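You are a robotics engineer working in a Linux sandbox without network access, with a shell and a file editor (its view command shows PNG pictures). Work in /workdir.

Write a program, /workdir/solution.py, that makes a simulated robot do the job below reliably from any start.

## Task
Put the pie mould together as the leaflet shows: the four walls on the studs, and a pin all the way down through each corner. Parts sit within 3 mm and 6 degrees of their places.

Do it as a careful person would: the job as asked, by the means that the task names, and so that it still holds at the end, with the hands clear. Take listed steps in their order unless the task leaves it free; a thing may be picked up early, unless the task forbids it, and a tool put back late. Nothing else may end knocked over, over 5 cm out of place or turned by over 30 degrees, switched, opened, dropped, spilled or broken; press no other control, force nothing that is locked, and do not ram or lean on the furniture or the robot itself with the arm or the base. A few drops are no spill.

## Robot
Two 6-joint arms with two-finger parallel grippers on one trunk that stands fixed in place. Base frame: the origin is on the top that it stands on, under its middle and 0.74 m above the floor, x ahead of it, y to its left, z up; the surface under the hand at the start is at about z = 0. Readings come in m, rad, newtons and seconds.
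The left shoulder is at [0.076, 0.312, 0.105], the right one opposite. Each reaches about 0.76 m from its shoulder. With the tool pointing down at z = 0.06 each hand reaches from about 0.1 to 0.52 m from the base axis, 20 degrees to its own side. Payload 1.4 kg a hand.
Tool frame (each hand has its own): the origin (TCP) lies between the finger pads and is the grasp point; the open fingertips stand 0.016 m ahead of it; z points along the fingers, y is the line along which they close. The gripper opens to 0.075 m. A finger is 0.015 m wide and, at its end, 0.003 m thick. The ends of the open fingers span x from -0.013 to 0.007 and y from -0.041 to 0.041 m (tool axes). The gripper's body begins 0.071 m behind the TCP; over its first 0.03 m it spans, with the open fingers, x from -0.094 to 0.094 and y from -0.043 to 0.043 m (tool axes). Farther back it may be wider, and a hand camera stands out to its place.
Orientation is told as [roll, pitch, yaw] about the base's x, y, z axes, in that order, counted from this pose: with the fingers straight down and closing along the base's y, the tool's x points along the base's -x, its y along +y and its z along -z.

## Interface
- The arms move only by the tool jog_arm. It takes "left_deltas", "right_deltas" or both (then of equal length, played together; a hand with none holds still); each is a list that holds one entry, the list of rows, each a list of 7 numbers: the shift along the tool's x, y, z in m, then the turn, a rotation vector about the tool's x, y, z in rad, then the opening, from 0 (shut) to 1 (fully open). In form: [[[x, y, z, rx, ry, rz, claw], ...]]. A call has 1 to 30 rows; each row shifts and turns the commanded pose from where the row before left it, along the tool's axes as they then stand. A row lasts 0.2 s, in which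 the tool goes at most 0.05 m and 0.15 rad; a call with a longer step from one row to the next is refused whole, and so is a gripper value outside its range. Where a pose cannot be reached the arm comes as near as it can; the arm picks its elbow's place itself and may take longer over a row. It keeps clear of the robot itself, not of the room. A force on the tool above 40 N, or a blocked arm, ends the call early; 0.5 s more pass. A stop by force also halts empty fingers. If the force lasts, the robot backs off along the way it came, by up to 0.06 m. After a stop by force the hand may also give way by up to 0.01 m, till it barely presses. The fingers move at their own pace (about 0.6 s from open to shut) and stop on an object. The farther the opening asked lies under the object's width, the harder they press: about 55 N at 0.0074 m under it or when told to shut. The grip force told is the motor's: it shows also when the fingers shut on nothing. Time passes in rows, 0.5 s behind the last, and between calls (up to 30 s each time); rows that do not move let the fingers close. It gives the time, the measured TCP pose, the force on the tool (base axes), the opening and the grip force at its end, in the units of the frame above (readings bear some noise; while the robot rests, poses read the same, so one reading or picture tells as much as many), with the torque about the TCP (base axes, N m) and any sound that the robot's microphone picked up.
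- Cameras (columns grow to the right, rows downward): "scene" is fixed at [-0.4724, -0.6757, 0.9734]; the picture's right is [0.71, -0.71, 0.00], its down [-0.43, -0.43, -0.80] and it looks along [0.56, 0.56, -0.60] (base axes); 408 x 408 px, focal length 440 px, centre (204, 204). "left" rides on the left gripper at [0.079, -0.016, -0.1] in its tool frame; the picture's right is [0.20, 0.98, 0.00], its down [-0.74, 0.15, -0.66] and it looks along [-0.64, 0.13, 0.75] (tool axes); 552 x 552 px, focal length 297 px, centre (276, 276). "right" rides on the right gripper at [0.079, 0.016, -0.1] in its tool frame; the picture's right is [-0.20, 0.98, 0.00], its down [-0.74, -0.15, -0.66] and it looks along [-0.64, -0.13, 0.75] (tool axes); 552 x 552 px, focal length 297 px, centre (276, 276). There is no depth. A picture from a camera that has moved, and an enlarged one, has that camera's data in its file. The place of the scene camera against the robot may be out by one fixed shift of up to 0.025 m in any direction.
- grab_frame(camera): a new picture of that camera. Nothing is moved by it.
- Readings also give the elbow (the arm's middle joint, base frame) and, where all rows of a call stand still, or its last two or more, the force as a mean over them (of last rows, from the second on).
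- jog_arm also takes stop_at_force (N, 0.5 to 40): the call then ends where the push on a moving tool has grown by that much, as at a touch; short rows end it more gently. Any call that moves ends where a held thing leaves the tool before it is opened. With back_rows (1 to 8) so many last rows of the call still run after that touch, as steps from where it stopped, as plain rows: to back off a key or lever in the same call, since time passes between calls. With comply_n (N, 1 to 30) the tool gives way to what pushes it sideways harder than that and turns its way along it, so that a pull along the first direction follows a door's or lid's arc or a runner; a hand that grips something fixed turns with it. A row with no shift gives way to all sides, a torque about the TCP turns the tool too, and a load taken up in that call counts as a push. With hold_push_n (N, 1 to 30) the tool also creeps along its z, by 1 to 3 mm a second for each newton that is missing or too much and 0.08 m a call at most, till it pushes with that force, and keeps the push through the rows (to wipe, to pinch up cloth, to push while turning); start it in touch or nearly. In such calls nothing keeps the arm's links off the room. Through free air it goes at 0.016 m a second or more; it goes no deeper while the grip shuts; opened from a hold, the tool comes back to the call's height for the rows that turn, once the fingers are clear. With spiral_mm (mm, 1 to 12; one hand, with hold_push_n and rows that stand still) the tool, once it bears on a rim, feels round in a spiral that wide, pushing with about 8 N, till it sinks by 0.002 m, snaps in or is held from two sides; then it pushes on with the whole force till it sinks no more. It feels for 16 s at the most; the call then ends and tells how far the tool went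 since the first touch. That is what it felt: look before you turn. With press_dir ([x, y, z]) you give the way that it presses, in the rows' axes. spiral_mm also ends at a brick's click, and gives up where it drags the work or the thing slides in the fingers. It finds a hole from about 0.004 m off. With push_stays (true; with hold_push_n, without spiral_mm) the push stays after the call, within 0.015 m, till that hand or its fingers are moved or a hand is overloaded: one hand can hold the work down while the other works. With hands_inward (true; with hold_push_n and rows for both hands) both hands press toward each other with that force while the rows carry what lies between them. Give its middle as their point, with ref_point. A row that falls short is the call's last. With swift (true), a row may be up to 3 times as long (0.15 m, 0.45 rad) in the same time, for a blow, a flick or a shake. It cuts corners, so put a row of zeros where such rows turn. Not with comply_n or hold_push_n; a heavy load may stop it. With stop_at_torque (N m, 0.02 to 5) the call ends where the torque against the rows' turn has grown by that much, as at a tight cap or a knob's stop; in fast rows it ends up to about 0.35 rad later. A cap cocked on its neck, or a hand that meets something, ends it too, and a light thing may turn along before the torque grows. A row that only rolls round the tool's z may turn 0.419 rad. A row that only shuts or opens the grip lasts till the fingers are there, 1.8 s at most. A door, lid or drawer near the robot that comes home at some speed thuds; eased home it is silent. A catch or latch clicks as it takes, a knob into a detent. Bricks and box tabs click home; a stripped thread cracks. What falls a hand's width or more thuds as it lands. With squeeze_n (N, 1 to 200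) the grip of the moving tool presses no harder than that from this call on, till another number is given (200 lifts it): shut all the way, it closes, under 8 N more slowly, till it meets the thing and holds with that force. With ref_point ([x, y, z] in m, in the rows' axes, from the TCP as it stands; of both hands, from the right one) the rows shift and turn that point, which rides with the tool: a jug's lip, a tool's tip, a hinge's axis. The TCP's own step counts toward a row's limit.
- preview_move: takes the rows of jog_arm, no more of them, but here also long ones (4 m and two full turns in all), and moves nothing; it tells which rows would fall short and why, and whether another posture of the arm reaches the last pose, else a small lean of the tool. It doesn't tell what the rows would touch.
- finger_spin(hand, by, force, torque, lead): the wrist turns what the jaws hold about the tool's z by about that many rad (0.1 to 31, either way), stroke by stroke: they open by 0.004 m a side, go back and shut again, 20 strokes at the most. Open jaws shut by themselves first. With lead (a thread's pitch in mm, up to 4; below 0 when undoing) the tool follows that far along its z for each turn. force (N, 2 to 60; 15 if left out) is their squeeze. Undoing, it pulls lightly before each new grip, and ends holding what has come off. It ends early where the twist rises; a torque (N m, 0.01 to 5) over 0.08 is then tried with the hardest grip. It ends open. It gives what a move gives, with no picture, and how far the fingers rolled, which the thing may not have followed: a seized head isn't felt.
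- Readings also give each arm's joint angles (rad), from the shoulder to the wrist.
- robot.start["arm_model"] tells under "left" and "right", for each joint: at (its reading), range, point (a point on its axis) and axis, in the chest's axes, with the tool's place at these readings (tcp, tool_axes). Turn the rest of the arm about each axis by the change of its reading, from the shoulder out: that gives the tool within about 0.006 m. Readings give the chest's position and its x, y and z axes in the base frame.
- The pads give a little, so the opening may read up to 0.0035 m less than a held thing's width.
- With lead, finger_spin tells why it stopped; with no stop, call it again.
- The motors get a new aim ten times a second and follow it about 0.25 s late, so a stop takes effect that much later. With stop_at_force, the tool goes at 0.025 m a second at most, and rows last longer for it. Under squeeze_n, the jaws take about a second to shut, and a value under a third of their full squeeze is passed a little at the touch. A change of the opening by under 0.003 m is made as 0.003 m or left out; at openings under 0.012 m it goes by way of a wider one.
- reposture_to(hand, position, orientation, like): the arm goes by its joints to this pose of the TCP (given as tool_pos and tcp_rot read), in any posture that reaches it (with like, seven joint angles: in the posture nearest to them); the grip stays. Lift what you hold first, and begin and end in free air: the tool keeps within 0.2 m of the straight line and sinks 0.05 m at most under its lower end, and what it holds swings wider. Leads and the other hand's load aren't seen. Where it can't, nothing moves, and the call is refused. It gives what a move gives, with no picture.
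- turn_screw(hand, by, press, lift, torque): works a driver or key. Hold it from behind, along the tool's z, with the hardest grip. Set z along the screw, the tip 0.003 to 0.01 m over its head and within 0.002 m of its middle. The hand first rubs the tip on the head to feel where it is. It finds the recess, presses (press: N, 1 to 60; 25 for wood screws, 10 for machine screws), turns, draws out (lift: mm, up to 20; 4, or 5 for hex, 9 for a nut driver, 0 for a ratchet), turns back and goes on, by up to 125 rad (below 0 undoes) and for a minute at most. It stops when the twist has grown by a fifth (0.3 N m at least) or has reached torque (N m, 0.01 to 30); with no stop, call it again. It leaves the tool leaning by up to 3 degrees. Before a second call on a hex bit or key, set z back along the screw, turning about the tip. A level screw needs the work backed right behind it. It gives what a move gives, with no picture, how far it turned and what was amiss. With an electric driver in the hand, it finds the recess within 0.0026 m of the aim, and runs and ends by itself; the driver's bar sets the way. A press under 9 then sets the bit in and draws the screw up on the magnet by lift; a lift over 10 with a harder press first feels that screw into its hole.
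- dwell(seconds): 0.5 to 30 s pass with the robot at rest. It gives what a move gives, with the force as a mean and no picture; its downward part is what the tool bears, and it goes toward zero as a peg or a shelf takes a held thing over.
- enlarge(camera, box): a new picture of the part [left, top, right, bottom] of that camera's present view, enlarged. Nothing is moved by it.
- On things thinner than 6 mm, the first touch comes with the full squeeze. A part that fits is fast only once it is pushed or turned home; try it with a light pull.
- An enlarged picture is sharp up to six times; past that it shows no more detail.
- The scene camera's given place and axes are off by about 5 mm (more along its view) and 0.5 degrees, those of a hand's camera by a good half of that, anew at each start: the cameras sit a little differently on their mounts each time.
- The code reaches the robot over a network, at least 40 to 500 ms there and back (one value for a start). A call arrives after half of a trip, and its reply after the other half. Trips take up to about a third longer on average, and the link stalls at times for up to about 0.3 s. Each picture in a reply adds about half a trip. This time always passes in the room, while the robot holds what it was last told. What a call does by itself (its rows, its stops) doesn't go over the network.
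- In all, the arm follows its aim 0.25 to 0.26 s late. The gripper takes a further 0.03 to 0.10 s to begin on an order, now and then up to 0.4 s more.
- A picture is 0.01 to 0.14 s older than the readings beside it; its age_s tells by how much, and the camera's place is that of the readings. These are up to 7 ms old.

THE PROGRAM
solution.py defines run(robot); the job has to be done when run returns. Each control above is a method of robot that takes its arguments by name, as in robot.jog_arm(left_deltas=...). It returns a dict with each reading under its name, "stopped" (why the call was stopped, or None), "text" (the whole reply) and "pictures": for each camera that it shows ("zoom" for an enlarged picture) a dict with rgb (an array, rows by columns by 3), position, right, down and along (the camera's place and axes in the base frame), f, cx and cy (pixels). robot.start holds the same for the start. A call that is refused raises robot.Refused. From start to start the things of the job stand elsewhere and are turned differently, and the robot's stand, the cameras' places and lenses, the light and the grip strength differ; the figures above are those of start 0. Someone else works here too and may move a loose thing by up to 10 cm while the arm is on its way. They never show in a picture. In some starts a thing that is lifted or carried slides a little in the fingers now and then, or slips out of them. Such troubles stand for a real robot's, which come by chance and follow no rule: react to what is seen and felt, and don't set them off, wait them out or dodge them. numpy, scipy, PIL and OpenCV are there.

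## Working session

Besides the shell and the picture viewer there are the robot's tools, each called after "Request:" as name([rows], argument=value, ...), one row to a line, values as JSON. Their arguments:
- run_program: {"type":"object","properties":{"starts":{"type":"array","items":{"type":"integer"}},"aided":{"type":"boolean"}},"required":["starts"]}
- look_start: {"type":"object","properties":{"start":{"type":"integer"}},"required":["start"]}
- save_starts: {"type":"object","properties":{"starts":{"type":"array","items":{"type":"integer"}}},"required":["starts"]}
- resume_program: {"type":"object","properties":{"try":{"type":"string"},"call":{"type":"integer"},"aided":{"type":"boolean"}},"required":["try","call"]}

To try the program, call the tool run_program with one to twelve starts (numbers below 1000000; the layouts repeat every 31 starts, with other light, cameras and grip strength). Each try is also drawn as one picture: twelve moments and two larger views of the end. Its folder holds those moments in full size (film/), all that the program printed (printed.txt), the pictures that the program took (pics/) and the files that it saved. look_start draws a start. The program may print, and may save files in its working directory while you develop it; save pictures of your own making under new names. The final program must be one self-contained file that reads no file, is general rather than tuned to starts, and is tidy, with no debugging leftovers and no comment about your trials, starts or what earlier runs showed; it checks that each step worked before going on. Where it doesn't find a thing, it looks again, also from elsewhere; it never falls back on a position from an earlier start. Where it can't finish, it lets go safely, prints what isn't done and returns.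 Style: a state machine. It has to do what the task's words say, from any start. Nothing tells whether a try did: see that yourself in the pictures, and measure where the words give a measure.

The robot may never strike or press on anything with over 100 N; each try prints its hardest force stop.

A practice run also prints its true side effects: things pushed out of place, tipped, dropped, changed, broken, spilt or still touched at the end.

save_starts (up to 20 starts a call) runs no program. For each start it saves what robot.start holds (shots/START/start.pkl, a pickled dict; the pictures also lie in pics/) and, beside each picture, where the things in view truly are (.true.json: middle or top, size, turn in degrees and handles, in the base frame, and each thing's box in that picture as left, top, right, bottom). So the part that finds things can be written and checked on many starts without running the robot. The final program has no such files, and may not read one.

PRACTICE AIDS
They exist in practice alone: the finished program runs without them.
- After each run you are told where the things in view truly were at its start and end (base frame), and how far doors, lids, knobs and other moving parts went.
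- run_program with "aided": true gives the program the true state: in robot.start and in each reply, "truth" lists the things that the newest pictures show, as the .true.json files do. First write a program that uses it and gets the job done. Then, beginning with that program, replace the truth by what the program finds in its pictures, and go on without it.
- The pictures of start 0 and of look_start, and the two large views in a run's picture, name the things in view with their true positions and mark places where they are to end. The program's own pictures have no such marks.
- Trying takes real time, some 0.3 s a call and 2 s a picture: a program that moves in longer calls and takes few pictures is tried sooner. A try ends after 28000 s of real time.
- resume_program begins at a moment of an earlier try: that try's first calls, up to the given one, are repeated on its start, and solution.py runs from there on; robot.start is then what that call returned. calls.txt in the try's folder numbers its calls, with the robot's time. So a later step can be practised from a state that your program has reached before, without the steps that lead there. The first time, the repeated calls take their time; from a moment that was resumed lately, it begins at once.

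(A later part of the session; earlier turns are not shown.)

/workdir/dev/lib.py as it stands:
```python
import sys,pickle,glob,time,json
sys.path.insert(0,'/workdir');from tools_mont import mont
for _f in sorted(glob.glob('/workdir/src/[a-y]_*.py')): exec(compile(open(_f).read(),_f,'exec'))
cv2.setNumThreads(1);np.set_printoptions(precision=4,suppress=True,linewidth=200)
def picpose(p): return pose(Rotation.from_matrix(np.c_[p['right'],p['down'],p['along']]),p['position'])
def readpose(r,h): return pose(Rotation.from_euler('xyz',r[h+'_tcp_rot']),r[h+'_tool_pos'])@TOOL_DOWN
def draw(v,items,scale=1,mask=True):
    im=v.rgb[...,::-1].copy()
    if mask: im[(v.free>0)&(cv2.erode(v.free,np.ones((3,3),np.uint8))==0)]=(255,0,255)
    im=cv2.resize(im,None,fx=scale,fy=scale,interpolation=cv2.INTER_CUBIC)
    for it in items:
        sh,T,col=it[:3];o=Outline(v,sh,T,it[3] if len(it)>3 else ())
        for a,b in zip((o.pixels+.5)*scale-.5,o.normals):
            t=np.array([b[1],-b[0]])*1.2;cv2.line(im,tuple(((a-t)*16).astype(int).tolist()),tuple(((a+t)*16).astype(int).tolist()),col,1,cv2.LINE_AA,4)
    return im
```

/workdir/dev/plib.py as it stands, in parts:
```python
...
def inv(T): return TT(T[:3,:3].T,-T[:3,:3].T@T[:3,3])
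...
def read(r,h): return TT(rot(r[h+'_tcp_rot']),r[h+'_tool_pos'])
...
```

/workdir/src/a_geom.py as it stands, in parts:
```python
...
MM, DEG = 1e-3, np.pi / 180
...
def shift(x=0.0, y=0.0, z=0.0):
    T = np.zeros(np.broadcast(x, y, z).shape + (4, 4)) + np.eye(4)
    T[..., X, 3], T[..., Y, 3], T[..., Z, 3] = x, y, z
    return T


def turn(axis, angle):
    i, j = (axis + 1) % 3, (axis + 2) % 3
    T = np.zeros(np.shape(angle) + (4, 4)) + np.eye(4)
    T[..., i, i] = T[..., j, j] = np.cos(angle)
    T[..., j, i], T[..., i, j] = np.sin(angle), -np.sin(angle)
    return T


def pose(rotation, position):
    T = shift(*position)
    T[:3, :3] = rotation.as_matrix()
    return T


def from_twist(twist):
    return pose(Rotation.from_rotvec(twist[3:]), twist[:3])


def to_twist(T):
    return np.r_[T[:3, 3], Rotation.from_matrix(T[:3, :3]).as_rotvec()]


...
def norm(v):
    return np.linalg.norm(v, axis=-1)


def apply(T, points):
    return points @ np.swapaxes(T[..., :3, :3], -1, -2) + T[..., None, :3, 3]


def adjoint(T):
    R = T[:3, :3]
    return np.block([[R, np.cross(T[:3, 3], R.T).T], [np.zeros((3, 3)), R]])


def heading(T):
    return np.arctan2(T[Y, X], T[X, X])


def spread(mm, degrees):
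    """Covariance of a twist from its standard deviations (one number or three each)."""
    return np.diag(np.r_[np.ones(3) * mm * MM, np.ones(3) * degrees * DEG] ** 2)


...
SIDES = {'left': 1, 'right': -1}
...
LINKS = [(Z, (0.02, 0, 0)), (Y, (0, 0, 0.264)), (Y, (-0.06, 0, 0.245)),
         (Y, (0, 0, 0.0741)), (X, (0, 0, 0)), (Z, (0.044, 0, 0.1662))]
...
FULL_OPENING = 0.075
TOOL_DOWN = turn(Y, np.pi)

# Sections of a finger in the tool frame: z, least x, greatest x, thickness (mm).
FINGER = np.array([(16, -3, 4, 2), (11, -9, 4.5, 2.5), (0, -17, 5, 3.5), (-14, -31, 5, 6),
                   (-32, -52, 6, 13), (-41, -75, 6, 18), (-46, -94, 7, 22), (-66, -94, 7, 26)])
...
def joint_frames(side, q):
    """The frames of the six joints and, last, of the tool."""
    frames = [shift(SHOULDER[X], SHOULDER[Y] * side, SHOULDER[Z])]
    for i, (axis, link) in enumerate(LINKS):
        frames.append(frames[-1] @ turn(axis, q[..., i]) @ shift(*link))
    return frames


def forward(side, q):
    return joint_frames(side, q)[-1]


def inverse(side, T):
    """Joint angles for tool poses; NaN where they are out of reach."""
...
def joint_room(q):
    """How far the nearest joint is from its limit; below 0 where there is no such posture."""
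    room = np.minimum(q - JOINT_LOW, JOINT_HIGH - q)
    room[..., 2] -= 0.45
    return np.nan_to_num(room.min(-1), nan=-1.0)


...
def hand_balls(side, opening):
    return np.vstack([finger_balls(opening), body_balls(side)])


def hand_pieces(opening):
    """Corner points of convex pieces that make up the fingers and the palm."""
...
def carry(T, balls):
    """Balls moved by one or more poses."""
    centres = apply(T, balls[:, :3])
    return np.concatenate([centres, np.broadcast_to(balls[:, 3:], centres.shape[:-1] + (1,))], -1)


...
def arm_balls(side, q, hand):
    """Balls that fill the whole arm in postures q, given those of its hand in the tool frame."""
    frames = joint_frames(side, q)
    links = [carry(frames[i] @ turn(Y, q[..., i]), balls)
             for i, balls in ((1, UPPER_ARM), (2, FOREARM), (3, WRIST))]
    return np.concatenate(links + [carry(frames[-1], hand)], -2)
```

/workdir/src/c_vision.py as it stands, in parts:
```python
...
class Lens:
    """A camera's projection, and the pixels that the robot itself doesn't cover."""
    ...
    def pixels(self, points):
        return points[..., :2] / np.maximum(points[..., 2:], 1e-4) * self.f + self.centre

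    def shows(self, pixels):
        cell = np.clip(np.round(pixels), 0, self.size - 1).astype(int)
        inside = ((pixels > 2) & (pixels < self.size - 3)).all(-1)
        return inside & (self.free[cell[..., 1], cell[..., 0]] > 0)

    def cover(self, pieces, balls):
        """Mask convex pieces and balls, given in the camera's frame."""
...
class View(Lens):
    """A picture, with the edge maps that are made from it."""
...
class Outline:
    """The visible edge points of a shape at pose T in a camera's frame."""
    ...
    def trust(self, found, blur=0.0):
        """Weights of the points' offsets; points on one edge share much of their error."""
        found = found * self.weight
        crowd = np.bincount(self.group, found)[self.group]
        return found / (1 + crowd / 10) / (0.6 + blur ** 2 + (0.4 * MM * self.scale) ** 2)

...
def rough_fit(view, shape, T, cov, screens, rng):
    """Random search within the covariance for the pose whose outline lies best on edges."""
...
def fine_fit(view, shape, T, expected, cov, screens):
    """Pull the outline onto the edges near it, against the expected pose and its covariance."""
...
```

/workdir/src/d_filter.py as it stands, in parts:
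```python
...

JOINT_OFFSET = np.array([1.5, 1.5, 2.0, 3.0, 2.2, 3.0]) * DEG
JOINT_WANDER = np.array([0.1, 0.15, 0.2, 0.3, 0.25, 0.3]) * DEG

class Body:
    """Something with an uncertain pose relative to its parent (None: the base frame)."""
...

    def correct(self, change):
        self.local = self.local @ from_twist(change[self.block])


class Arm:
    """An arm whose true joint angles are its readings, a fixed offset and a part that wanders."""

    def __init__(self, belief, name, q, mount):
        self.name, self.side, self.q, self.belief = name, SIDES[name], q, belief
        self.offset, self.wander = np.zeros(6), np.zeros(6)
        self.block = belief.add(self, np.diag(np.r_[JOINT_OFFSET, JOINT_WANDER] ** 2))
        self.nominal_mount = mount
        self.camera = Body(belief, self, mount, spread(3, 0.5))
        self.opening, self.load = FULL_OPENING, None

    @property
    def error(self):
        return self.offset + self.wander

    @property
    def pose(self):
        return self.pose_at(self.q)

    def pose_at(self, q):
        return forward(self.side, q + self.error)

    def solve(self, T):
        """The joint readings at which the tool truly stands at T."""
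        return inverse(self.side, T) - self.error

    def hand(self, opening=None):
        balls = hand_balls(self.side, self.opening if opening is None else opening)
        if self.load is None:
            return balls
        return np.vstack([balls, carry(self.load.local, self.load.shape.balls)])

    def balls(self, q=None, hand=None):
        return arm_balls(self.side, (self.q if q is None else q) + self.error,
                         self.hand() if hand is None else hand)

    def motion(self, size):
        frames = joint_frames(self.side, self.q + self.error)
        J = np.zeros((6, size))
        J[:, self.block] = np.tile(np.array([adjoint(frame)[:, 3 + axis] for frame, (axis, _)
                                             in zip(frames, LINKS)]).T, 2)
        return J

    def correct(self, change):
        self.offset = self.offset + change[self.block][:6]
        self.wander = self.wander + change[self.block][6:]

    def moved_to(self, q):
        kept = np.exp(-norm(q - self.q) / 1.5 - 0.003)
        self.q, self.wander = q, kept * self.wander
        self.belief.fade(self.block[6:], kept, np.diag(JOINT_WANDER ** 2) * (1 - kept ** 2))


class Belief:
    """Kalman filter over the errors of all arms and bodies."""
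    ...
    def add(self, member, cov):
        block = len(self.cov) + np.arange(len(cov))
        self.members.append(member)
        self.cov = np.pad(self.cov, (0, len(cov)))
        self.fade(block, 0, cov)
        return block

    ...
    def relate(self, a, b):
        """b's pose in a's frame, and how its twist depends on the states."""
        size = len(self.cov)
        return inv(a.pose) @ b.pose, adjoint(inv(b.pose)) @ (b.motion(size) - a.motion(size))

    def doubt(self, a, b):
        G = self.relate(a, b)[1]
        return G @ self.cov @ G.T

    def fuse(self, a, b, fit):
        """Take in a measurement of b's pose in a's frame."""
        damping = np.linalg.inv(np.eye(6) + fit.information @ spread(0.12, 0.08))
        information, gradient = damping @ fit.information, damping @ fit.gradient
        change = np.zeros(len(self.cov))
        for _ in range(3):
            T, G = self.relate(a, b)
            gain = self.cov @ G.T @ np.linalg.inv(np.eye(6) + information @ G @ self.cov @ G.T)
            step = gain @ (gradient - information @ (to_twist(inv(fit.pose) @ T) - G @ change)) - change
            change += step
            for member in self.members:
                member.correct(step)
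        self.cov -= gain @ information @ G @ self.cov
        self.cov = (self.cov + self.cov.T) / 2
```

View /workdir/tmp/a.png

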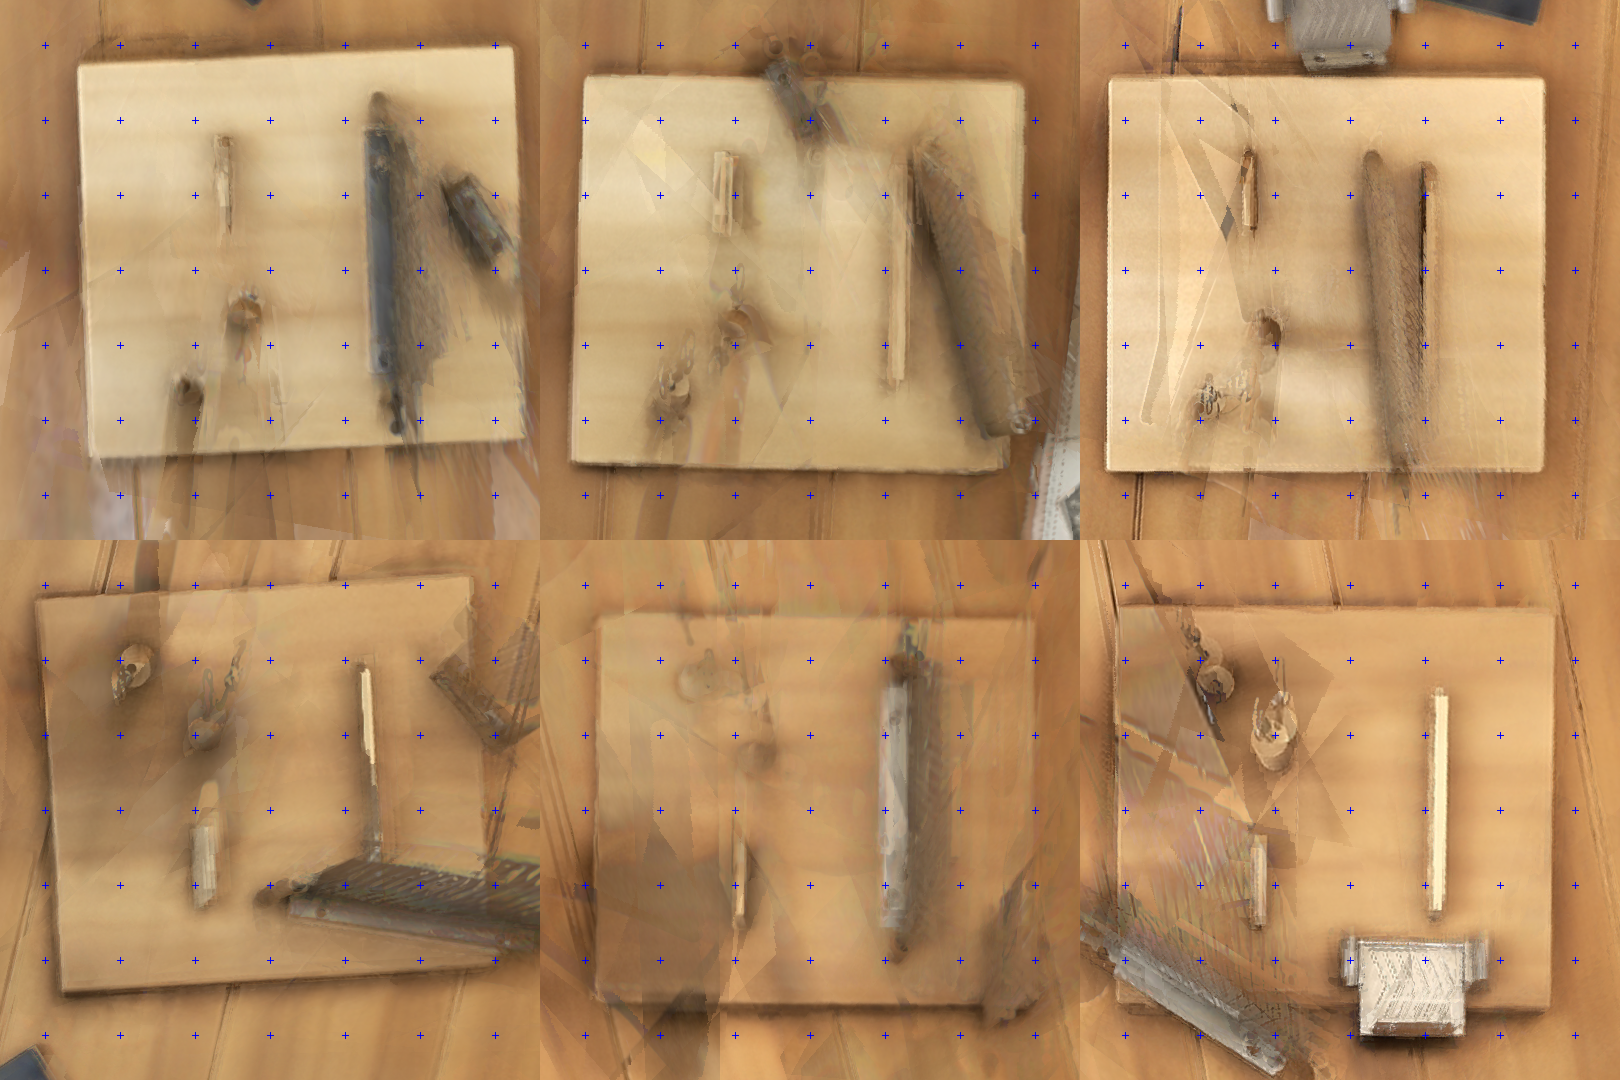

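```bash
cd /workdir; cat > dev/t3.py <<'EOF'
exec(open('/workdir/dev/lib.py').read())
L=pickle.load(open(f'runs/007_start1/log.pkl','rb'));S=pickle.load(open(f'shots/1/start.pkl','rb'))
print('start',to_twist(inv(readpose(S,'left'))@picpose(S['pictures']['left']))*1000)
for l in L[:7]+L[14:20]: print(to_twist(inv(readpose(l['state'],l['h']))@picpose(l['pic']))*1000,np.array(l['pic']['position'])*1000,l['pic'].get('age_s'))
print({k:v for k,v in L[0]['pic'].items() if k!='rgb'})
rng=np.random.default_rng(0)
for s in (0,1,3,6,9,25):
    L=pickle.load(open(f'runs/006_start{s}/log.pkl','rb'));S=pickle.load(open(f'shots/{s}/start.pkl','rb'))
    B=Belief();A={h:Arm(B,h,inverse(SIDES[h],readpose(S,h)),inv(readpose(S,h))@picpose(S['pictures'][h])) for h in SIDES}
    tr={t['name']:t for l in L for t in l['truth']};t=tr['mould floor']
    F=Body(B,None,shift(*t['centre'][:2])@turn(Z,t['yaw']*DEG),spread(np.array([10,10,.3]),np.array([.05,.05,3])),FLOOR);V=[];P0=B.cov.copy();F0=F.local
    for l in L:
        a=A[l['h']];a.moved_to(inverse(a.side,picpose(l['pic'])@inv(a.nominal_mount)));v=View(l['pic']);v.cover([apply(inv(a.camera.local),p) for p in hand_pieces(.075)],np.zeros((0,4)))
        T=B.relate(a.camera,F)[0];cov=B.doubt(a.camera,F)
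        if len(Outline(v,FLOOR,T).weight)<120:continue
        f=fine_fit(v,FLOOR,rough_fit(v,FLOOR,T,cov,(),rng),T,cov,())
        if f.quality>.45:B.fuse(a.camera,F,f);V.append((a,a.q,f))
    for it in range(6):
        x=np.zeros(len(P0));x[F.block]=to_twist(inv(F0)@F.local)
        for a in A.values():a.wander*=0;x[a.block[:6]]=a.offset;x[a.camera.block]=to_twist(inv(a.nominal_mount)@a.camera.local)
        W=np.linalg.inv(P0);g=-W@x;chi=[]
        for a,a.q,f in V:
            T,G=B.relate(a.camera,F);Gw=G[:,a.block[6:]].copy();G[:,a.block[6:]]=0;D=np.linalg.inv(np.eye(6)+f.information@(Gw@np.diag(JOINT_WANDER**2)@Gw.T+spread(.12,.08)))
            e=to_twist(inv(f.pose)@T);W+=G.T@D@f.information@G;g+=G.T@D@(f.gradient-f.information@e);chi.append(e@D@f.information@e)
        P=np.linalg.inv(W)
        for m in B.members:m.correct(P@g)
    print(s,np.round(chi),(F.pose[:2,3]-t['centre'][:2])*1000,heading(F.pose)/DEG-t['yaw'],np.sqrt(np.diag(P)[F.block])[[0,1,5]])
    for a in A.values():print('   ',(a.offset/DEG).round(1),(to_twist(inv(a.nominal_mount)@a.camera.local)*1000).round(1),(np.sqrt(np.diag(P))[a.block[:6]]/DEG).round(2))
EOF
python dev/t3.py
```

```text
start [  78.5005  -15.0019 -100.3478 -597.9929 -486.7832 1304.8573]
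[  79.1236  -15.0873 -100.7458 -599.6072 -488.1421 1303.2205] [257.6 112.4 238. ] 0.026
[  79.3305  -14.7291 -100.6952 -599.625  -488.5087 1302.8282] [257.9 112.3 237.6] 0.053
[  79.5612  -15.1283 -100.5819 -599.0442 -488.2009 1303.0848] [258.4 111.6 237.7] 0.029
[  79.5612  -15.1283 -100.5819 -599.0442 -488.2009 1303.0848] [258.4 111.6 237.7] 0.042
[  79.5279  -15.1283 -100.6763 -599.1812 -488.3057 1302.906 ] [258.5 111.7 237.7] 0.048
[  79.467   -15.2046 -100.6548 -599.229  -488.225  1302.7655] [258.5 111.7 237.7] 0.035
[  79.467   -15.2046 -100.6548 -599.229  -488.225  1302.7655] [258.5 111.7 237.7] 0.028
[  78.6385  -16.004  -101.6755 -599.0024 -487.724  1304.1206] [280.2 190.6 181.9] 0.025
[  78.7023  -16.0831 -101.7739 -598.9309 -487.8055 1303.8801] [280.2 190.6 181.7] 0.024
[  78.7023  -16.0831 -101.7739 -598.9007 -487.7975 1303.8527] [280.2 190.6 181.7] 0.051
[  78.8071  -15.675  -101.2474 -599.0184 -488.3159 1303.0117] [241.5 187.6 278.7] 0.045
[  78.6007  -15.4681 -101.555  -598.8492 -488.4409 1302.9564] [241.5 187.6 278.7] 0.051
[  78.6007  -15.4681 -101.555  -598.8492 -488.4409 1302.9564] [241.5 187.6 278.7] 0.024
{'position': array([0.2576, 0.1124, 0.238 ]), 'right': array([ 0.4859,  0.8714, -0.0678]), 'down': array([ 0.464 , -0.1914,  0.8649]), 'along': array([ 0.7407, -0.4517, -0.4973]), 'f': 297.3, 'cx': 276.0, 'cy': 276.0, 'age_s': 0.026}
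0 [3. 2. 2. 1. 1. 0. 2. 1. 1. 1. 2. 3. 1. 1. 1. 1. 1. 1.] [ 2.0622 -4.5058] -0.8159760015354642 [0.0011 0.0012 0.0038]
    [-0.5  0.4 -0.7  0.5 -0.8 -1.4] [ 0.9  0.2  0.2 -4.2  4.1  1.5] [0.2  0.29 0.48 0.32 0.12 0.53]
    [ 1.3  0.4 -0.4  1.2  3.9 -5.4] [-1.2 -2.2 -3.3 -0.4  5.7  2.7] [0.19 0.32 0.52 0.41 0.18 0.53]
1 [2. 0. 2. 1. 1. 1. 2. 1. 0. 1. 3. 1. 1. 3. 0. 1. 1. 1.] [  9.8677 -10.483 ] -3.291497769660367 [0.0014 0.0011 0.0044]
    [-2.1  0.4 -0.9 -3.8  1.4 -0.7] [-0.5 -3.4 -4.1 -1.9  0.1  0.9] [0.28 0.36 0.54 0.45 0.19 0.54]
    [-2.4 -0.   0.1  1.7  2.1 -0.5] [-0.7 -1.6 -1.8  1.3 -1.8 -1.1] [0.26 0.45 0.57 0.47 0.18 0.58]
3 [3. 1. 6. 4. 2. 2. 5. 2. 2. 3. 3. 2. 5. 2. 4. 1. 1. 2. 1.] [2.2854 1.9672] 1.607282830138062 [0.001  0.0013 0.0034]
    [ 2.4  0.1  1.   1.5  2.  -5.8] [ 0.8  0.8 -3.   0.7  1.6 -3.4] [0.18 0.29 0.45 0.33 0.16 0.5 ]
    [ 0.6 -0.2  0.7 -2.   0.7  0.1] [-0.3  2.6 -5.5 -4.5 -4.9 -4.1] [0.2  0.3  0.41 0.29 0.15 0.51]
6 [1. 1. 1. 1. 1. 1. 1. 1. 0. 0. 2. 1. 2. 1. 0. 1. 1.] [-3.8636  7.1181] 0.6688212840387682 [0.0012 0.0015 0.0044]
    [-0.3 -0.2  0.3  1.5 -2.7  4.5] [-0.5 -2.2  1.9 -3.  -0.1  3.4] [0.32 0.34 0.47 0.35 0.18 0.56]
    [ 1.5  0.7 -0.8 -0.3  2.9 -1.2] [ 1.7  0.   2.5 -3.3  1.  -2.1] [0.21 0.45 0.82 0.58 0.2  0.55]
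9 [4. 1. 1. 1. 1. 1. 0. 1. 0. 0. 0. 4. 0. 2. 0. 0. 1. 1.] [-12.5473   0.9   ] 0.547062614657948 [0.0012 0.0014 0.0044]
    [ 0.9  0.3 -0.2  4.4  0.8  2.7] [ 2.4 -1.7 -3.9 -3.4  0.7 -0.5] [0.28 0.29 0.43 0.3  0.14 0.54]
    [ 0.8  0.7 -1.6  4.1  2.6 -1. ] [-1.2 -4.2 -2.7  2.1 -4.2 -3.2] [0.22 0.46 0.73 0.51 0.25 0.54]
25 [ 4.  0.  2.  3.  3.  1.  0.  1.  1.  0.  1.  8.  2. 12.  3.  3.  1.  3.  3.  1.] [ 2.9916 -5.3613] -2.101584165129566 [0.0015 0.0012 0.0038]
    [-1.5 -0.7  0.1 -1.3 -0.8  2.2] [ 1.9  0.4 -6.4 -9.7  4.1  2.7] [0.22 0.3  0.38 0.26 0.14 0.51]
    [-2.  -0.3  0.6  2.3 -1.   0.3] [ 0.6 -3.2 -6.6 -8.8 -1.4 -2.4] [0.19 0.35 0.46 0.3  0.15 0.51]
```

```bash
cd /workdir; cat > dev/t4.py <<'EOF'
exec(open('/workdir/dev/lib.py').read())
M={'left':from_twist(np.array([0.0786,-0.0164,-0.1004,-0.5996,-0.4879,1.3036])),'right':from_twist(np.array([0.0786,0.0162,-0.0992,-0.5151,-0.632,1.6895]))}
rng=np.random.default_rng(0);D=[]
for s in (0,1,2,3,4,5,6,9,10,19,25,28):
    L=pickle.load(open(f'runs/006_start{s}/log.pkl','rb'));S=pickle.load(open(f'shots/{s}/start.pkl','rb'))
    if s<2:
        E=np.array([np.r_[(picpose(l['pic'])-readpose(l['state'],l['h'])@M[l['h']])[:3,3],to_twist(inv(readpose(l['state'],l['h'])@M[l['h']])@picpose(l['pic']))] for l in L if l['h']=='left'])*1000;print(E.mean(0),E.std(0))
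    B=Belief();A={h:Arm(B,h,inverse(SIDES[h],readpose(S,h)),M[h]) for h in SIDES}
    tr={t['name']:t for l in L for t in l['truth']};t=tr['mould floor']
    F=Body(B,None,shift(*t['centre'][:2])@turn(Z,t['yaw']*DEG),spread(np.array([10,10,.3]),np.array([.05,.05,3])),FLOOR);V=[];F0=F.local
    for l in L:
        a=A[l['h']];a.moved_to(inverse(a.side,picpose(l['pic'])@inv(a.nominal_mount)));v=View(l['pic']);v.cover([apply(inv(a.camera.local),p) for p in hand_pieces(.075)],np.zeros((0,4)))
        T=B.relate(a.camera,F)[0];cov=B.doubt(a.camera,F)
        if len(Outline(v,FLOOR,T).weight)<120:continue
        f=fine_fit(v,FLOOR,rough_fit(v,FLOOR,T,cov,(),rng),T,cov,())
        if f.quality>.45:
            B.fuse(a.camera,F,f);o=Outline(v,FLOOR,f.pose);w=o.trust(np.ones(len(o.weight)))*f.quality;df=np.linalg.solve((o.pull.T*w)@o.pull,(o.pull.T*w)@(o.normals*(o.pixels-v.centre)).sum(1))
            V.append((l['h'],a.q,inverse(a.side,readpose(l['state'],l['h'])),np.array(l['state'][l['h']+'_joint angles']),f.pose@from_twist(np.linalg.solve(f.information,f.gradient)),f.information,df))
    D.append((s,F0,V))
pickle.dump((M,D),open('tmp/t4.pkl','wb'))
EOF
python dev/t4.py; cat > dev/t5.py <<'EOF'
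exec(open('/workdir/dev/lib.py').read())
M,D=pickle.load(open('tmp/t4.pkl','rb'))
names=dict(off=(6,.05),mount=(6,np.array([.003]*3+[.005]*3)),basexy=(2,.01),basez=(1,.005),basetilt=(2,.01),link=(4,.004),scale=(6,.02),f=(1,.01),sin=(12,.01),wtilt=(3,.02))
def cam(side,h,q,p):
    q=q+p['off']+p['scale']*(q-[0,0,1.5,1.2,0,0])+p['sin'][:6]*np.sin(q)+p['sin'][6:]*np.cos(q)
    T=shift(SHOULDER[0]+p['basexy'][0],SHOULDER[1]*side+p['basexy'][1],SHOULDER[2]+p['basez'][0])@turn(X,p['basetilt'][0])@turn(Y,p['basetilt'][1])
    for i,(ax,l) in enumerate(LINKS):
        l=np.array(l,float)
        if i in(1,2,3):l[2]+=p['link'][i-1]
        if i==0:l[0]+=p['link'][3]
        T=T@turn(ax,q[:,i])@shift(*l)
        if i==2:T=T@turn(X,p['wtilt'][0])@turn(Z,p['wtilt'][1])
        if i==4:T=T@turn(Y,p['wtilt'][2])
    return T@M[h]@from_twist(p['mount'])
def run(use,src=1,fl=(.0003,.005),show=None):
    tot=0;n=0;ev=0;P=[]
    for s,F0,V in D:
        pr=np.concatenate([np.ones(names[k][0])*names[k][1] for k in use]*2+[[fl[0],fl[0],fl[1],.0003]]);m=(len(pr)-4)//2
        Ws=[np.linalg.cholesky(np.linalg.inv(np.linalg.inv(v[5]*2)+adjoint(inv(v[4]))@spread(.4,.1)@adjoint(inv(v[4])).T)).T for v in V]
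        def res(x):
            x=x*pr;r=[];F=F0@shift(x[-4],x[-3],x[-1])@turn(Z,x[-2])
            for j,h in enumerate(SIDES):
                p={k:np.zeros(v[0]) for k,v in names.items()};i=j*m
                for k in use:p[k]=x[i:i+names[k][0]];i+=names[k][0]
                K=[k for k,v in enumerate(V) if v[0]==h];C=cam(SIDES[h],h,np.array([V[k][src] for k in K]),p)
                r+=[Ws[k]@(to_twist(inv(V[k][4])@inv(c)@F)+V[k][6]*p['f'][0]) for k,c in zip(K,C)]
            return np.concatenate(r)
        x=np.zeros(len(pr))
        for it in range(3):
            r=res(x);A=np.array([(res(x+1e-4*e)-r)/1e-4 for e in np.eye(len(x))]).T;H=A.T@A+np.eye(len(x));x=x-np.linalg.solve(H,A.T@r+x)
        r=res(x);tot+=r@r;n+=len(r);ev+=r@r+x@x+np.linalg.slogdet(H)[1];P+=[(x*pr)[:m],(x*pr)[m:2*m]]
    print(use[2:],'src',src,fl,'chi/n %.2f'%(tot/n),'evidence %.0f'%ev,'extra sd',np.std(P,0)[12:].round(4),'mean',np.mean(P,0)[12:].round(4))
    if show:print((np.array(P)*1000).round(0))
b=['off','mount']
run(b);run(b,2);run(b,1,(.01,.03))
for k in list(names)[2:]:run(b+[k])
EOF
python dev/t5.py
```

```text
[ 1.3487 -0.4314 -0.0805 -0.3317 -0.1254  0.4351 -0.8368 -0.4811  0.1834] [0.2781 0.3169 0.3415 1.1352 0.6969 0.4654 1.7432 1.7831 1.2725]
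[ 0.2527  1.5307  0.2319  0.5724  0.2868 -0.2058  0.7648 -0.8489 -0.2399] [0.3515 0.3622 0.2767 0.8295 1.1788 0.512  0.9573 1.8093 2.4448]
[] src 1 (0.0003, 0.005) chi/n 3.29 evidence 6776 extra sd [] mean []
[] src 2 (0.0003, 0.005) chi/n 3.46 evidence 7030 extra sd [] mean []
[] src 1 (0.01, 0.03) chi/n 1.92 evidence 4522 extra sd [] mean []
['basexy'] src 1 (0.0003, 0.005) chi/n 1.73 evidence 4309 extra sd [0.0096 0.0042] mean [-0.0005 -0.0005]
['basez'] src 1 (0.0003, 0.005) chi/n 3.10 evidence 6534 extra sd [0.0051] mean [-0.0027]
['basetilt'] src 1 (0.0003, 0.005) chi/n 2.59 evidence 5965 extra sd [0.0089 0.0096] mean [-0.0004 -0.0109]
['link'] src 1 (0.0003, 0.005) chi/n 2.38 evidence 5585 extra sd [0.0026 0.002  0.0031 0.0056] mean [ 0.002   0.0014  0.0002 -0.0032]
['scale'] src 1 (0.0003, 0.005) chi/n 1.98 evidence 5321 extra sd [0.0125 0.0176 0.0066 0.0087 0.0089 0.0019] mean [-0.0033  0.0096  0.0065 -0.0002  0.0005 -0.0005]
['f'] src 1 (0.0003, 0.005) chi/n 3.09 evidence 6508 extra sd [0.0073] mean [-0.0063]
['sin'] src 1 (0.0003, 0.005) chi/n 1.87 evidence 5219 extra sd [0.01   0.0161 0.0059 0.0033 0.0071 0.0028 0.0067 0.004  0.0058 0.0066 0.0045 0.0038] mean [-0.0039  0.0093 -0.001  -0.0004  0.     -0.0012  0.0006  0.0001 -0.0059  0.0001 -0.0006 -0.0001]
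['wtilt'] src 1 (0.0003, 0.005) chi/n 3.06 evidence 6710 extra sd [0.0065 0.0076 0.006 ] mean [-0.003   0.0026  0.0016]
```

```bash
cd /workdir; sed -i '/^run(b);run/,$d' dev/t5.py; python - <<'EOF'
s=open('/workdir/dev/t5.py').read()
s=s.replace("wtilt=(3,.02))","wtilt=(3,.02),grav=(4,.02))")
s=s.replace("    q=q+p['off']","""    fr=joint_frames(side,q);c=[(fr[1][:,:3,3]+fr[2][:,:3,3])/2,(fr[2][:,:3,3]+fr[3][:,:3,3])/2,fr[4][:,:3,3],apply(fr[6],np.array([[-.04,0,-.12]]))[:,0]];ms=[1.2,1.,.5,.9];q=q.copy()
    for j in range(1,5):
        ax=fr[j][:,:3,LINKS[j][0]];q[:,j]+=p['grav'][j-1]*sum(m*(np.cross(ci-fr[j][:,:3,3],[0,0,-9.8])*ax).sum(1) for ci,m in list(zip(c,ms))[j-1:])/[5,5,1,1][j-1]
    q=q+p['off']""")
s+="""b=['off','mount','basexy']
run(b,2)
for k in list(names)[3:]:run(b+[k],2)
run(b+['basez','grav','f'],2,show=0)
"""
open('/workdir/dev/t5.py','w').write(s)
EOF
python dev/t5.py
```

```text
['basexy'] src 2 (0.0003, 0.005) chi/n 1.82 evidence 4425 extra sd [0.0098 0.0038] mean [-0.0005 -0.0009]
['basexy', 'basez'] src 2 (0.0003, 0.005) chi/n 1.71 evidence 4361 extra sd [0.0098 0.0037 0.0032] mean [-0.0001 -0.0006 -0.0024]
['basexy', 'basetilt'] src 2 (0.0003, 0.005) chi/n 1.18 evidence 3744 extra sd [0.0098 0.0037 0.0061 0.0079] mean [-0.0002 -0.001  -0.0003 -0.0109]
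['basexy', 'link'] src 2 (0.0003, 0.005) chi/n 1.45 evidence 4197 extra sd [0.0099 0.0041 0.0018 0.0016 0.0026 0.0021] mean [ 0.0003 -0.0006  0.0023  0.0023  0.0002 -0.0037]
['basexy', 'scale'] src 2 (0.0003, 0.005) chi/n 1.30 evidence 4330 extra sd [0.0096 0.0035 0.0054 0.0057 0.0054 0.0082 0.0081 0.0013] mean [ 0.0005 -0.0006 -0.0012  0.0107  0.009   0.0003 -0.0011  0.0001]
['basexy', 'f'] src 2 (0.0003, 0.005) chi/n 1.69 evidence 4323 extra sd [0.0099 0.0038 0.0041] mean [-0.     -0.0009 -0.0059]
['basexy', 'sin'] src 2 (0.0003, 0.005) chi/n 1.20 evidence 4178 extra sd [0.0097 0.0035 0.0047 0.0053 0.0056 0.0027 0.0066 0.0026 0.0058 0.0037 0.004  0.0064 0.0051 0.0035] mean [ 0.0002 -0.0006 -0.0032  0.0094  0.0003 -0.0003 -0.0014 -0.0005  0.0005  0.0011 -0.0075  0.      0.0009 -0.0005]
['basexy', 'wtilt'] src 2 (0.0003, 0.005) chi/n 1.62 evidence 4445 extra sd [0.0098 0.0039 0.0065 0.0062 0.0059] mean [-0.0002 -0.0009 -0.0013  0.0021 -0.0008]
['basexy', 'grav'] src 2 (0.0003, 0.005) chi/n 1.37 evidence 4118 extra sd [0.0098 0.0036 0.0035 0.0147 0.0059 0.0167] mean [ 0.001  -0.0004  0.0055  0.0073  0.0078  0.0042]
['basexy', 'basez', 'grav', 'f'] src 2 (0.0003, 0.005) chi/n 1.29 evidence 4116 extra sd [0.0099 0.0036 0.0026 0.0036 0.0131 0.0061 0.0146 0.0036] mean [ 0.0013 -0.0002 -0.002   0.005   0.0075  0.0062 -0.0005 -0.0022]
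```

```bash
cd /workdir; sed -i "/^b=\['off'/,\$d" dev/t5.py; cat >> dev/t5.py <<'EOF'
b=['off','mount','basexy','basetilt']
run(b,1,show=1)
for k in ['basez','link','scale','f','wtilt','grav']:run(b+[k],2)
EOF
python dev/t5.py
```

```text
['basexy', 'basetilt'] src 1 (0.0003, 0.005) chi/n 1.12 evidence 3657 extra sd [0.0096 0.0042 0.0064 0.0081] mean [-0.0003 -0.0006  0.0005 -0.0106]
[[   7.    8.    2.   -1.   -6.  -25.    1.    3.   -1.   -1.    4.    2.   -4.    1.    6.  -13.]
 [  30.   19.   -2.   17.   54.  -98.   -1.   -1.   -4.   -0.    7.    5.    2.    0.   -6.  -21.]
 [  10.    7.  -16.  -66.   27.  -22.   -1.   -3.   -4.    1.   -1.   -0.  -22.    2.    8.   -7.]
 [  20.    1.   -2.   32.   41.   -3.   -1.   -2.   -1.    3.   -3.   -2.    9.   -3.    4.    0.]
 [  -1.   17.    6.   23.  -13.  -12.    1.   -1.   -5.   -1.   -3.   -3.    5.    2.    3.  -16.]
 [   7.   -2.    9.  -45.   15.   22.   -2.   -0.    2.   -0.    0.    2.   -7.   -3.   -5.   -7.]
 [   7.    2.   10.   28.   47. -118.   -0.   -0.   -1.    4.    2.    0.   10.   14.   15.  -10.]
 [  -4.    7.    9.  -34.    8.   14.   -1.    3.   -4.   -2.   -3.   -2.   -7.    1.   -3.  -14.]
 [  -4.   14.   10.   32.  -50.  102.   -0.    4.   -0.    1.   -3.   -1.    6.   -6.   -6.   -8.]
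 [   3.   -9.   10.  -67.   -1.   16.    3.   -1.   -4.   -6.   -1.   -2.  -14.   -2.    2.  -11.]
 [   6.   19.    1.  -10.   24.    8.    1.    1.   -4.   -2.    3.    2.   -4.    3.   -3.  -21.]
 [   4.   -1.    3.   58.   27.  -54.   -1.    3.   -3.    1.    6.    5.   11.    2.   -3.   -4.]
 [ -13.   11.    9.   26.  -44.   83.   -1.   -2.    2.   -3.    1.    3.    6.   -5.   -5.  -17.]
 [   6.    8.   -9.   -1.   49.  -32.    2.   -0.    3.   -4.    4.    2.   -4.   -1.    1.    1.]
 [   6.    6.    1.   73.   16.   46.    2.   -1.   -5.   -2.    1.    0.   15.    2.    0.   -3.]
 [   5.   14.  -30.   71.   51.  -18.   -1.   -4.   -4.    1.   -4.   -4.    7.    2.    4.    6.]
 [ -11.   12.  -13.  -32.  -18.   85.    1.    0.   -2.   -2.    2.    3.   -7.   -0.    1.   -8.]
 [  -1.   -4.    4.  -41.   23.    3.   -2.   -2.    3.   -1.   -2.   -1.  -10.   -0.    6.   -3.]
 [  -1.    6.    3.  -15.  -23.   61.    3.    2.   -6.  -13.   -1.   -2.   -4.   -2.    6.  -13.]
 [  12.    4.    2.  -55.   13.   25.   -3.   -6.   -2.   -7.   -1.    0.  -11.   -4.    2.  -10.]
 [   5.   -1.    4.  -27.  -10.   33.    2.    1.   -6.   -7.    4.    3.  -10.   -4.    2.  -14.]
 [   3.  -12.   17.   38.  -33.   15.    0.   -2.   -8.   -7.   -0.   -0.   14.   -9.  -20.  -12.]
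 [   6.   27.   16.   39.  -13.    2.    2.   -2.   -1.   -6.    2.    1.   12.   -2.   -1.  -34.]
 [  15.    0.   15.  -29.   34.  -11.   -2.   -1.   -2.   -4.    2.    2.   -2.   -2.    3.  -14.]]
['basexy', 'basetilt', 'basez'] src 2 (0.0003, 0.005) chi/n 1.06 evidence 3660 extra sd [0.0099 0.0037 0.0061 0.0076 0.0021] mean [ 0.0003 -0.0007  0.     -0.012  -0.0035]
['basexy', 'basetilt', 'link'] src 2 (0.0003, 0.005) chi/n 0.94 evidence 3657 extra sd [0.0099 0.004  0.0064 0.0074 0.0016 0.0015 0.002  0.0022] mean [ 0.0004 -0.0006 -0.0003 -0.0103  0.0024  0.0017  0.0014 -0.0026]
['basexy', 'basetilt', 'scale'] src 2 (0.0003, 0.005) chi/n 0.83 evidence 3846 extra sd [0.0096 0.0037 0.0063 0.0071 0.0044 0.006  0.005  0.0069 0.006  0.0013] mean [ 0.0002 -0.0006 -0.0007 -0.0114 -0.0027  0.007   0.008   0.0012 -0.0047  0.0001]
['basexy', 'basetilt', 'f'] src 2 (0.0003, 0.005) chi/n 1.12 evidence 3723 extra sd [0.0099 0.0038 0.0061 0.0078 0.0033] mean [ 0.0001 -0.0009 -0.0006 -0.0105 -0.004 ]
['basexy', 'basetilt', 'wtilt'] src 2 (0.0003, 0.005) chi/n 1.07 evidence 3862 extra sd [0.0098 0.0038 0.0068 0.0078 0.0042 0.0054 0.0059] mean [ 0.     -0.0012 -0.0002 -0.0111  0.0008  0.0013  0.    ]
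['basexy', 'basetilt', 'grav'] src 2 (0.0003, 0.005) chi/n 0.90 evidence 3618 extra sd [0.0098 0.0035 0.0058 0.0075 0.0032 0.0105 0.0057 0.0118] mean [ 0.0008 -0.0004 -0.0003 -0.0115  0.0036 -0.0001  0.0086  0.0121]
```

```bash
cd /workdir; python - <<'EOF'
import re
s=open('src/d_filter.py').read()
s=s.replace("JOINT_OFFSET = np.array([1.5, 1.5, 2.0, 3.0, 2.2, 3.0]) * DEG","JOINT_OFFSET = np.array([0.7, 0.8, 0.9, 3.0, 2.4, 3.4]) * DEG")
s=s.replace("JOINT_WANDER = np.array([0.1, 0.15, 0.2, 0.3, 0.25, 0.3]) * DEG","JOINT_WANDER = np.array([0.08, 0.12, 0.15, 0.25, 0.2, 0.25]) * DEG")
a=s.index("class Arm:");b=s.index("    def correct(self, change):\n        self.offset")
s=s[:a]+'''class Arm:
    """An arm whose true joint angles are its readings, a fixed offset and a part that wanders."""

    def __init__(self, belief, name, q):
        self.name, self.side, self.q, self.belief = name, SIDES[name], q, belief
        self.offset, self.wander = np.zeros(6), np.zeros(6)
        self.block = belief.add(self, np.diag(np.r_[JOINT_OFFSET, JOINT_WANDER] ** 2))
        self.stand = Body(belief, None, shift(z=-2 * MM) @ turn(Y, -0.5 * DEG),
                          spread((11, 6, 3), (0.45, 0.55, 0.01)))
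        self.camera = Body(belief, self, MOUNTS[name], spread(3, 0.35))
        self.opening, self.load = FULL_OPENING, None

    @property
    def error(self):
        return self.offset + self.wander

    @property
    def pose(self):
        return self.pose_at(self.q)

    def pose_at(self, q):
        return self.stand.pose @ forward(self.side, q + self.error)

    def solve(self, T):
        """The joint readings at which the tool truly stands at T."""
        return inverse(self.side, inv(self.stand.pose) @ T) - self.error

    def hand(self):
        """Balls of the hand and what it holds, in the tool frame."""
        balls = hand_balls(self.side, self.opening)
        if self.load is None:
            return balls
        return np.vstack([balls, carry(self.load.local, self.load.shape.balls)])

    def balls(self, q, hand):
        return carry(self.stand.pose, arm_balls(self.side, q + self.error, hand))

    def motion(self, size):
        frames = joint_frames(self.side, self.q + self.error)
        screws = [adjoint(self.stand.pose @ frame)[:, 3 + axis] for frame, (axis, _) in zip(frames, LINKS)]
        J = self.stand.motion(size)
        J[:, self.block] = np.tile(np.transpose(screws), 2)
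        return J

'''+s[b:]
s=s.replace('''        self.cov -= gain @ information @ G @ self.cov
        self.cov = (self.cov + self.cov.T) / 2
''','''        self.learn(G, information)

    def gain(self, G, information):
        return self.cov @ G.T @ np.linalg.inv(np.eye(6) + information @ G @ self.cov @ G.T)

    def learn(self, G, information):
        cov = self.cov - self.gain(G, information) @ information @ G @ self.cov
        self.cov = (cov + cov.T) / 2
''').replace('''            gain = self.cov @ G.T @ np.linalg.inv(np.eye(6) + information @ G @ self.cov @ G.T)
            step = gain @ (gradient - information @ (to_twist(inv(fit.pose) @ T) - G @ change)) - change
''','''            miss = to_twist(inv(fit.pose) @ T) - G @ change
            step = self.gain(G, information) @ (gradient - information @ miss) - change
''')
open('src/d_filter.py','w').write(s)
s=open('src/a_geom.py').read()
s=s.replace("TOOL_DOWN = turn(Y, np.pi)\n","""TOOL_DOWN = turn(Y, np.pi)
MOUNTS = {'left': from_twist((0.0786, -0.0164, -0.1004, -0.5996, -0.4879, 1.3036)),
          'right': from_twist((0.0786, 0.0162, -0.0992, -0.5151, -0.632, 1.6895))}
""")
s=s.replace("return np.diag(np.r_[np.ones(3) * mm * MM, np.ones(3) * degrees * DEG] ** 2)","return np.diag(np.r_[np.full(3, MM) * mm, np.full(3, DEG) * degrees] ** 2)")
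s=s.replace('''    centres = apply(T, balls[:, :3])
    return np.concatenate([centres, np.broadcast_to(balls[:, 3:], centres.shape[:-1] + (1,))], -1)''','''    centres = apply(T, balls[..., :3])
    return np.concatenate([centres, np.broadcast_to(balls[..., 3:], centres.shape[:-1] + (1,))], -1)''')
open('src/a_geom.py','w').write(s)
EOF
cat > src/e_rig.py <<'EOF'


# ------------------------------------------------------------------ driving the robot

JOINT_STICTION = np.array([2.5, 4.0, 7.0, 5.0, 2.0, 2.5]) * 1e-3


class Setback(Exception):
    """A step didn't go as planned."""


def between(A, B, share):
    step = to_twist(inv(A) @ B)
    return A @ from_twist(step * share)


def size_of(T):
    """How far and by what angle a motion goes."""
    twist = to_twist(T)
    return norm(twist[:3]), norm(twist[3:])


def read_tool(reply, name):
    rotation = Rotation.from_euler('xyz', reply[name + '_tcp_rot'])
    return pose(rotation, reply[name + '_tool_pos']) @ TOOL_DOWN


def read_camera(picture):
    axes = np.transpose([picture['right'], picture['down'], picture['along']])
    return pose(Rotation.from_matrix(axes), picture['position'])


class Rig:
    """Turns joint paths into rows, and keeps the arms' readings up to date."""

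    def __init__(self, robot, belief):
        self.robot, self.arms = robot, []
        self.aim, self.claw, self.width, self.skew = {}, {}, {}, {}
        for name, side in SIDES.items():
            tool = read_tool(robot.start, name)
            arm = Arm(belief, name, inverse(side, tool))
            self.arms.append(arm)
            self.aim[arm], self.claw[arm], self.width[arm] = tool, 1.0, FULL_OPENING
            # A camera's given place is off from the tool's readings by a fixed shift and turn.
            given, meant = read_camera(robot.start['pictures'][name]), tool @ MOUNTS[name]
            self.skew[arm] = meant[:3, :3] @ given[:3, :3].T, meant[:3, 3] - given[:3, 3]

    def other(self, arm):
        return self.arms[1 - self.arms.index(arm)]

    def aimed(self, arm):
        return inverse(arm.side, self.aim[arm])

    def _rows(self, arm, postures, pace):
        """Tool poses, one for each row, that pass through the postures."""
        poses, q = [], self.aimed(arm)
        for goal in postures:
            for count in range(1, 500):
                stretch = forward(arm.side, np.linspace(q, goal, count + 1))
                sizes = np.array([size_of(step) for step in inv(stretch[:-1]) @ stretch[1:]])
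                if (sizes < np.multiply(pace, (0.048, 0.145))).all():
                    break
            poses, q = poses + list(stretch[1:]), goal
        return poses

    def play(self, paths, pace=1.0, **options):
        """Move arms together through lists of postures. Returns why it stopped, if it did."""
        poses = {arm: self._rows(arm, path, pace) for arm, path in paths.items()}
        length = max(map(len, poses.values()))
        for first in range(0, length, 30):
            deltas = {}
            for arm, own in poses.items():
                rows = []
                for i in range(first, min(first + 30, length)):
                    target = own[min(i, len(own) - 1)]
                    rows.append([*to_twist(inv(self.aim[arm]) @ target).tolist(), self.claw[arm]])
                    self.aim[arm] = target
                deltas[arm.name + '_deltas'] = [rows]
            reply = self.robot.jog_arm(**deltas, **options)
            self._take_in(reply)
            trouble = reply['stopped'] or next((key for key in reply if 'reach' in key), None)
            if trouble:
                for arm in paths:
                    self.aim[arm] = read_tool(reply, arm.name)
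                return trouble
        return None

    def _take_in(self, reply):
        for arm in self.arms:
            arm.moved_to(inverse(arm.side, read_tool(reply, arm.name)))
            self.width[arm] = reply[arm.name + '_grip_width']
            arm.opening = max(self.width[arm], 0 if arm.load is None else 3 * MM)

    def line(self, arm, T, step=0.01):
        """Postures along the straight way from the aim to the true tool pose T."""
        start = arm.pose_at(self.aimed(arm))
        far, angle = size_of(inv(start) @ T)
        count = int(max(far / step, angle / (6 * step))) + 1
        postures = arm.solve(np.array([between(start, T, (i + 1) / count) for i in range(count)]))
        if joint_room(postures).min() < -0.005:
            raise Setback(f'the {arm.name} arm cannot reach that far')
        return postures

    def glide(self, arm, T, step=0.01, **options):
        """Go straight to T, leading each joint by what its friction would leave it behind."""
        postures = self.line(arm, T, step)
        lead = JOINT_STICTION * np.tanh((postures[-1] - arm.q) / 0.003)
        return self.play({arm: [*(postures + lead), postures[-1] + lead, postures[-1]]}, **options)

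    def miss(self, arm, T, points):
        """How far points that ride with the tool are from where they would be with it at T."""
        return apply(arm.pose, points) - apply(T, points)

    def settle(self, arm, T, points, tolerance):
        """Glide to T again and again until the readings agree."""
        for _ in range(4):
            if norm(self.miss(arm, T, points) * (1, 1, 0.6)).max() < tolerance:
                break
            self.glide(arm, T)
            self.aim[arm] = between(self.aim[arm], forward(arm.side, arm.q), 0.35)

    def set_opening(self, arm, opening):
        """The fingers go there with the arm's next move."""
        self.claw[arm] = float(np.clip(opening / FULL_OPENING, 0, 1))

    def grip(self, arm, opening, **options):
        self.set_opening(arm, opening)
        self.play({arm: [self.aimed(arm)] * 2}, **options)

    def picture(self, arm, box=None):
        if box is None:
            picture = self.robot.grab_frame(camera=arm.name)['pictures'][arm.name]
        else:
            picture = self.robot.enlarge(camera=arm.name, box=box)['pictures']['zoom']
        camera, (skew, offset) = read_camera(picture), self.skew[arm]
        camera[:3, :3], camera[:3, 3] = skew @ camera[:3, :3], camera[:3, 3] + offset
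        arm.moved_to(inverse(arm.side, camera @ inv(MOUNTS[arm.name])))
        return View(picture)
EOF
cat > dev/cover.py <<'EOF'
exec(open('/workdir/dev/lib.py').read())
rng=np.random.default_rng(0)
Q=rng.uniform([-1.0,-0.6,0.9,1.0,-0.8,-1.9],[1.0,0.3,2.1,1.5,0.8,1.9],(30000,6));T=forward(1,Q);C=T@MOUNTS['left']
B=arm_balls(1,Q,hand_balls(1,0)[::3]);ok=((B[:,7:,2]-B[:,7:,3]).min(1)>0.16)&((B[...,0]+B[...,3]).max(1)<0.46)&(C[:,2,2]<-0.45)&(T[:,1,3]>0.09);Q=Q[ok][:6000];print(len(Q))
x,y=np.meshgrid(np.arange(0.1,0.58,0.02),np.arange(-0.56,0.7,0.02));P=np.c_[x.ravel(),y.ravel(),x.ravel()*0+0.03]
lens=Lens(297.3,(276,276),552);W={}
def cover(h,Q):
    lens=Lens(297.3,(276,276),552);lens.cover([apply(inv(MOUNTS[h]),p) for p in hand_pieces(0)],np.zeros((0,4)));lens.free=cv2.erode(lens.free,np.ones((41,41),np.uint8),borderValue=0)
    C=forward(SIDES[h],Q)@MOUNTS[h];p=apply(inv(C),P);d=norm(p);steep=(C[:,2,3,None]-0.03)/d
    return (lens.shows(lens.pixels(p))&(p[...,2]>0))*np.minimum(1,steep*0.4/d)*steep
Wl=cover('left',Q);Wr=cover('right',Q*[-1,1,1,1,-1,-1]);S=[]
imp=np.where((abs(P[:,1])<0.2),1.2,1)
def val(tot):return (np.sqrt(np.minimum(tot,3)+0.02)*imp).sum(-1)
for it in range(24):
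    if len(S)==6:S.pop(0)
    tot=sum(Wl[k]+Wr[k] for k in S)
    pen=0 if not S else 6*np.exp(-((Q[:,None]-Q[S])**2*[1,3,3,3,3,1]).sum(2)/0.5).sum(1)
    S.append(np.argmax(val(tot+Wl+Wr)-pen))
S=sorted(S,key=lambda k:Q[k,5]);tot=sum(Wl[k]+Wr[k] for k in S)
for k in S:print(Q[k].round(2),(forward(1,Q[k])@MOUNTS['left'])[:3,3].round(2),(forward(1,Q[k])@MOUNTS['left'])[:3,2].round(2))
print(tot.reshape(x.shape)[::4,::3].round(1).T)
EOF
python dev/cover.py
```

```text
5608
[ 0.79 -0.56  2.08  1.47  0.76 -1.83] [0.27 0.33 0.37] [-0.03 -0.17 -0.99]
[-0.03 -0.22  1.63  1.4   0.76 -1.82] [0.31 0.16 0.44] [ 0.03 -0.1  -0.99]
[ 0.95 -0.2   1.76  1.49  0.61 -1.37] [0.29 0.39 0.37] [-0.04  0.14 -0.99]
[ 0.01 -0.29  1.7   1.48 -0.69  1.58] [0.23 0.44 0.41] [ 0.37 -0.01 -0.93]
[-0.92 -0.36  1.52  1.47 -0.32  1.81] [0.28 0.23 0.43] [-0.05 -0.58 -0.82]
[-0.31 -0.06  1.67  1.46 -0.69  1.86] [0.36 0.35 0.37] [ 0.   -0.02 -1.  ]
[[0.8 0.9 0.6 1.  0.9 2.4 2.2 1.9 2.2 2.4 0.9 1.  0.6 0.9 0.8 0.6]
 [1.4 1.6 1.7 2.8 1.9 2.8 2.6 2.1 2.6 2.8 1.9 2.8 1.7 1.6 1.5 0.8]
 [1.6 1.9 1.9 2.8 2.2 2.8 3.1 2.3 3.1 2.8 2.2 2.8 1.9 1.9 1.6 1.2]
 [1.7 2.9 3.1 1.2 2.5 2.9 3.3 2.4 2.3 2.9 2.5 1.2 3.1 2.9 1.6 1.3]
 [2.4 2.9 2.1 3.1 3.4 3.2 2.8 2.4 2.8 3.2 3.4 3.1 2.1 2.9 2.4 1.8]
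 [2.3 2.7 2.  2.1 3.2 4.1 3.4 3.4 3.4 4.1 3.2 2.1 2.  2.7 2.3 1.2]
 [2.  2.4 2.7 2.8 3.4 3.6 3.1 3.1 3.1 3.6 3.3 2.7 2.7 2.4 2.  1.1]
 [1.7 2.  2.8 2.3 2.2 3.1 2.4 2.1 2.4 3.1 2.2 2.3 2.8 2.  1.7 0.9]]
```

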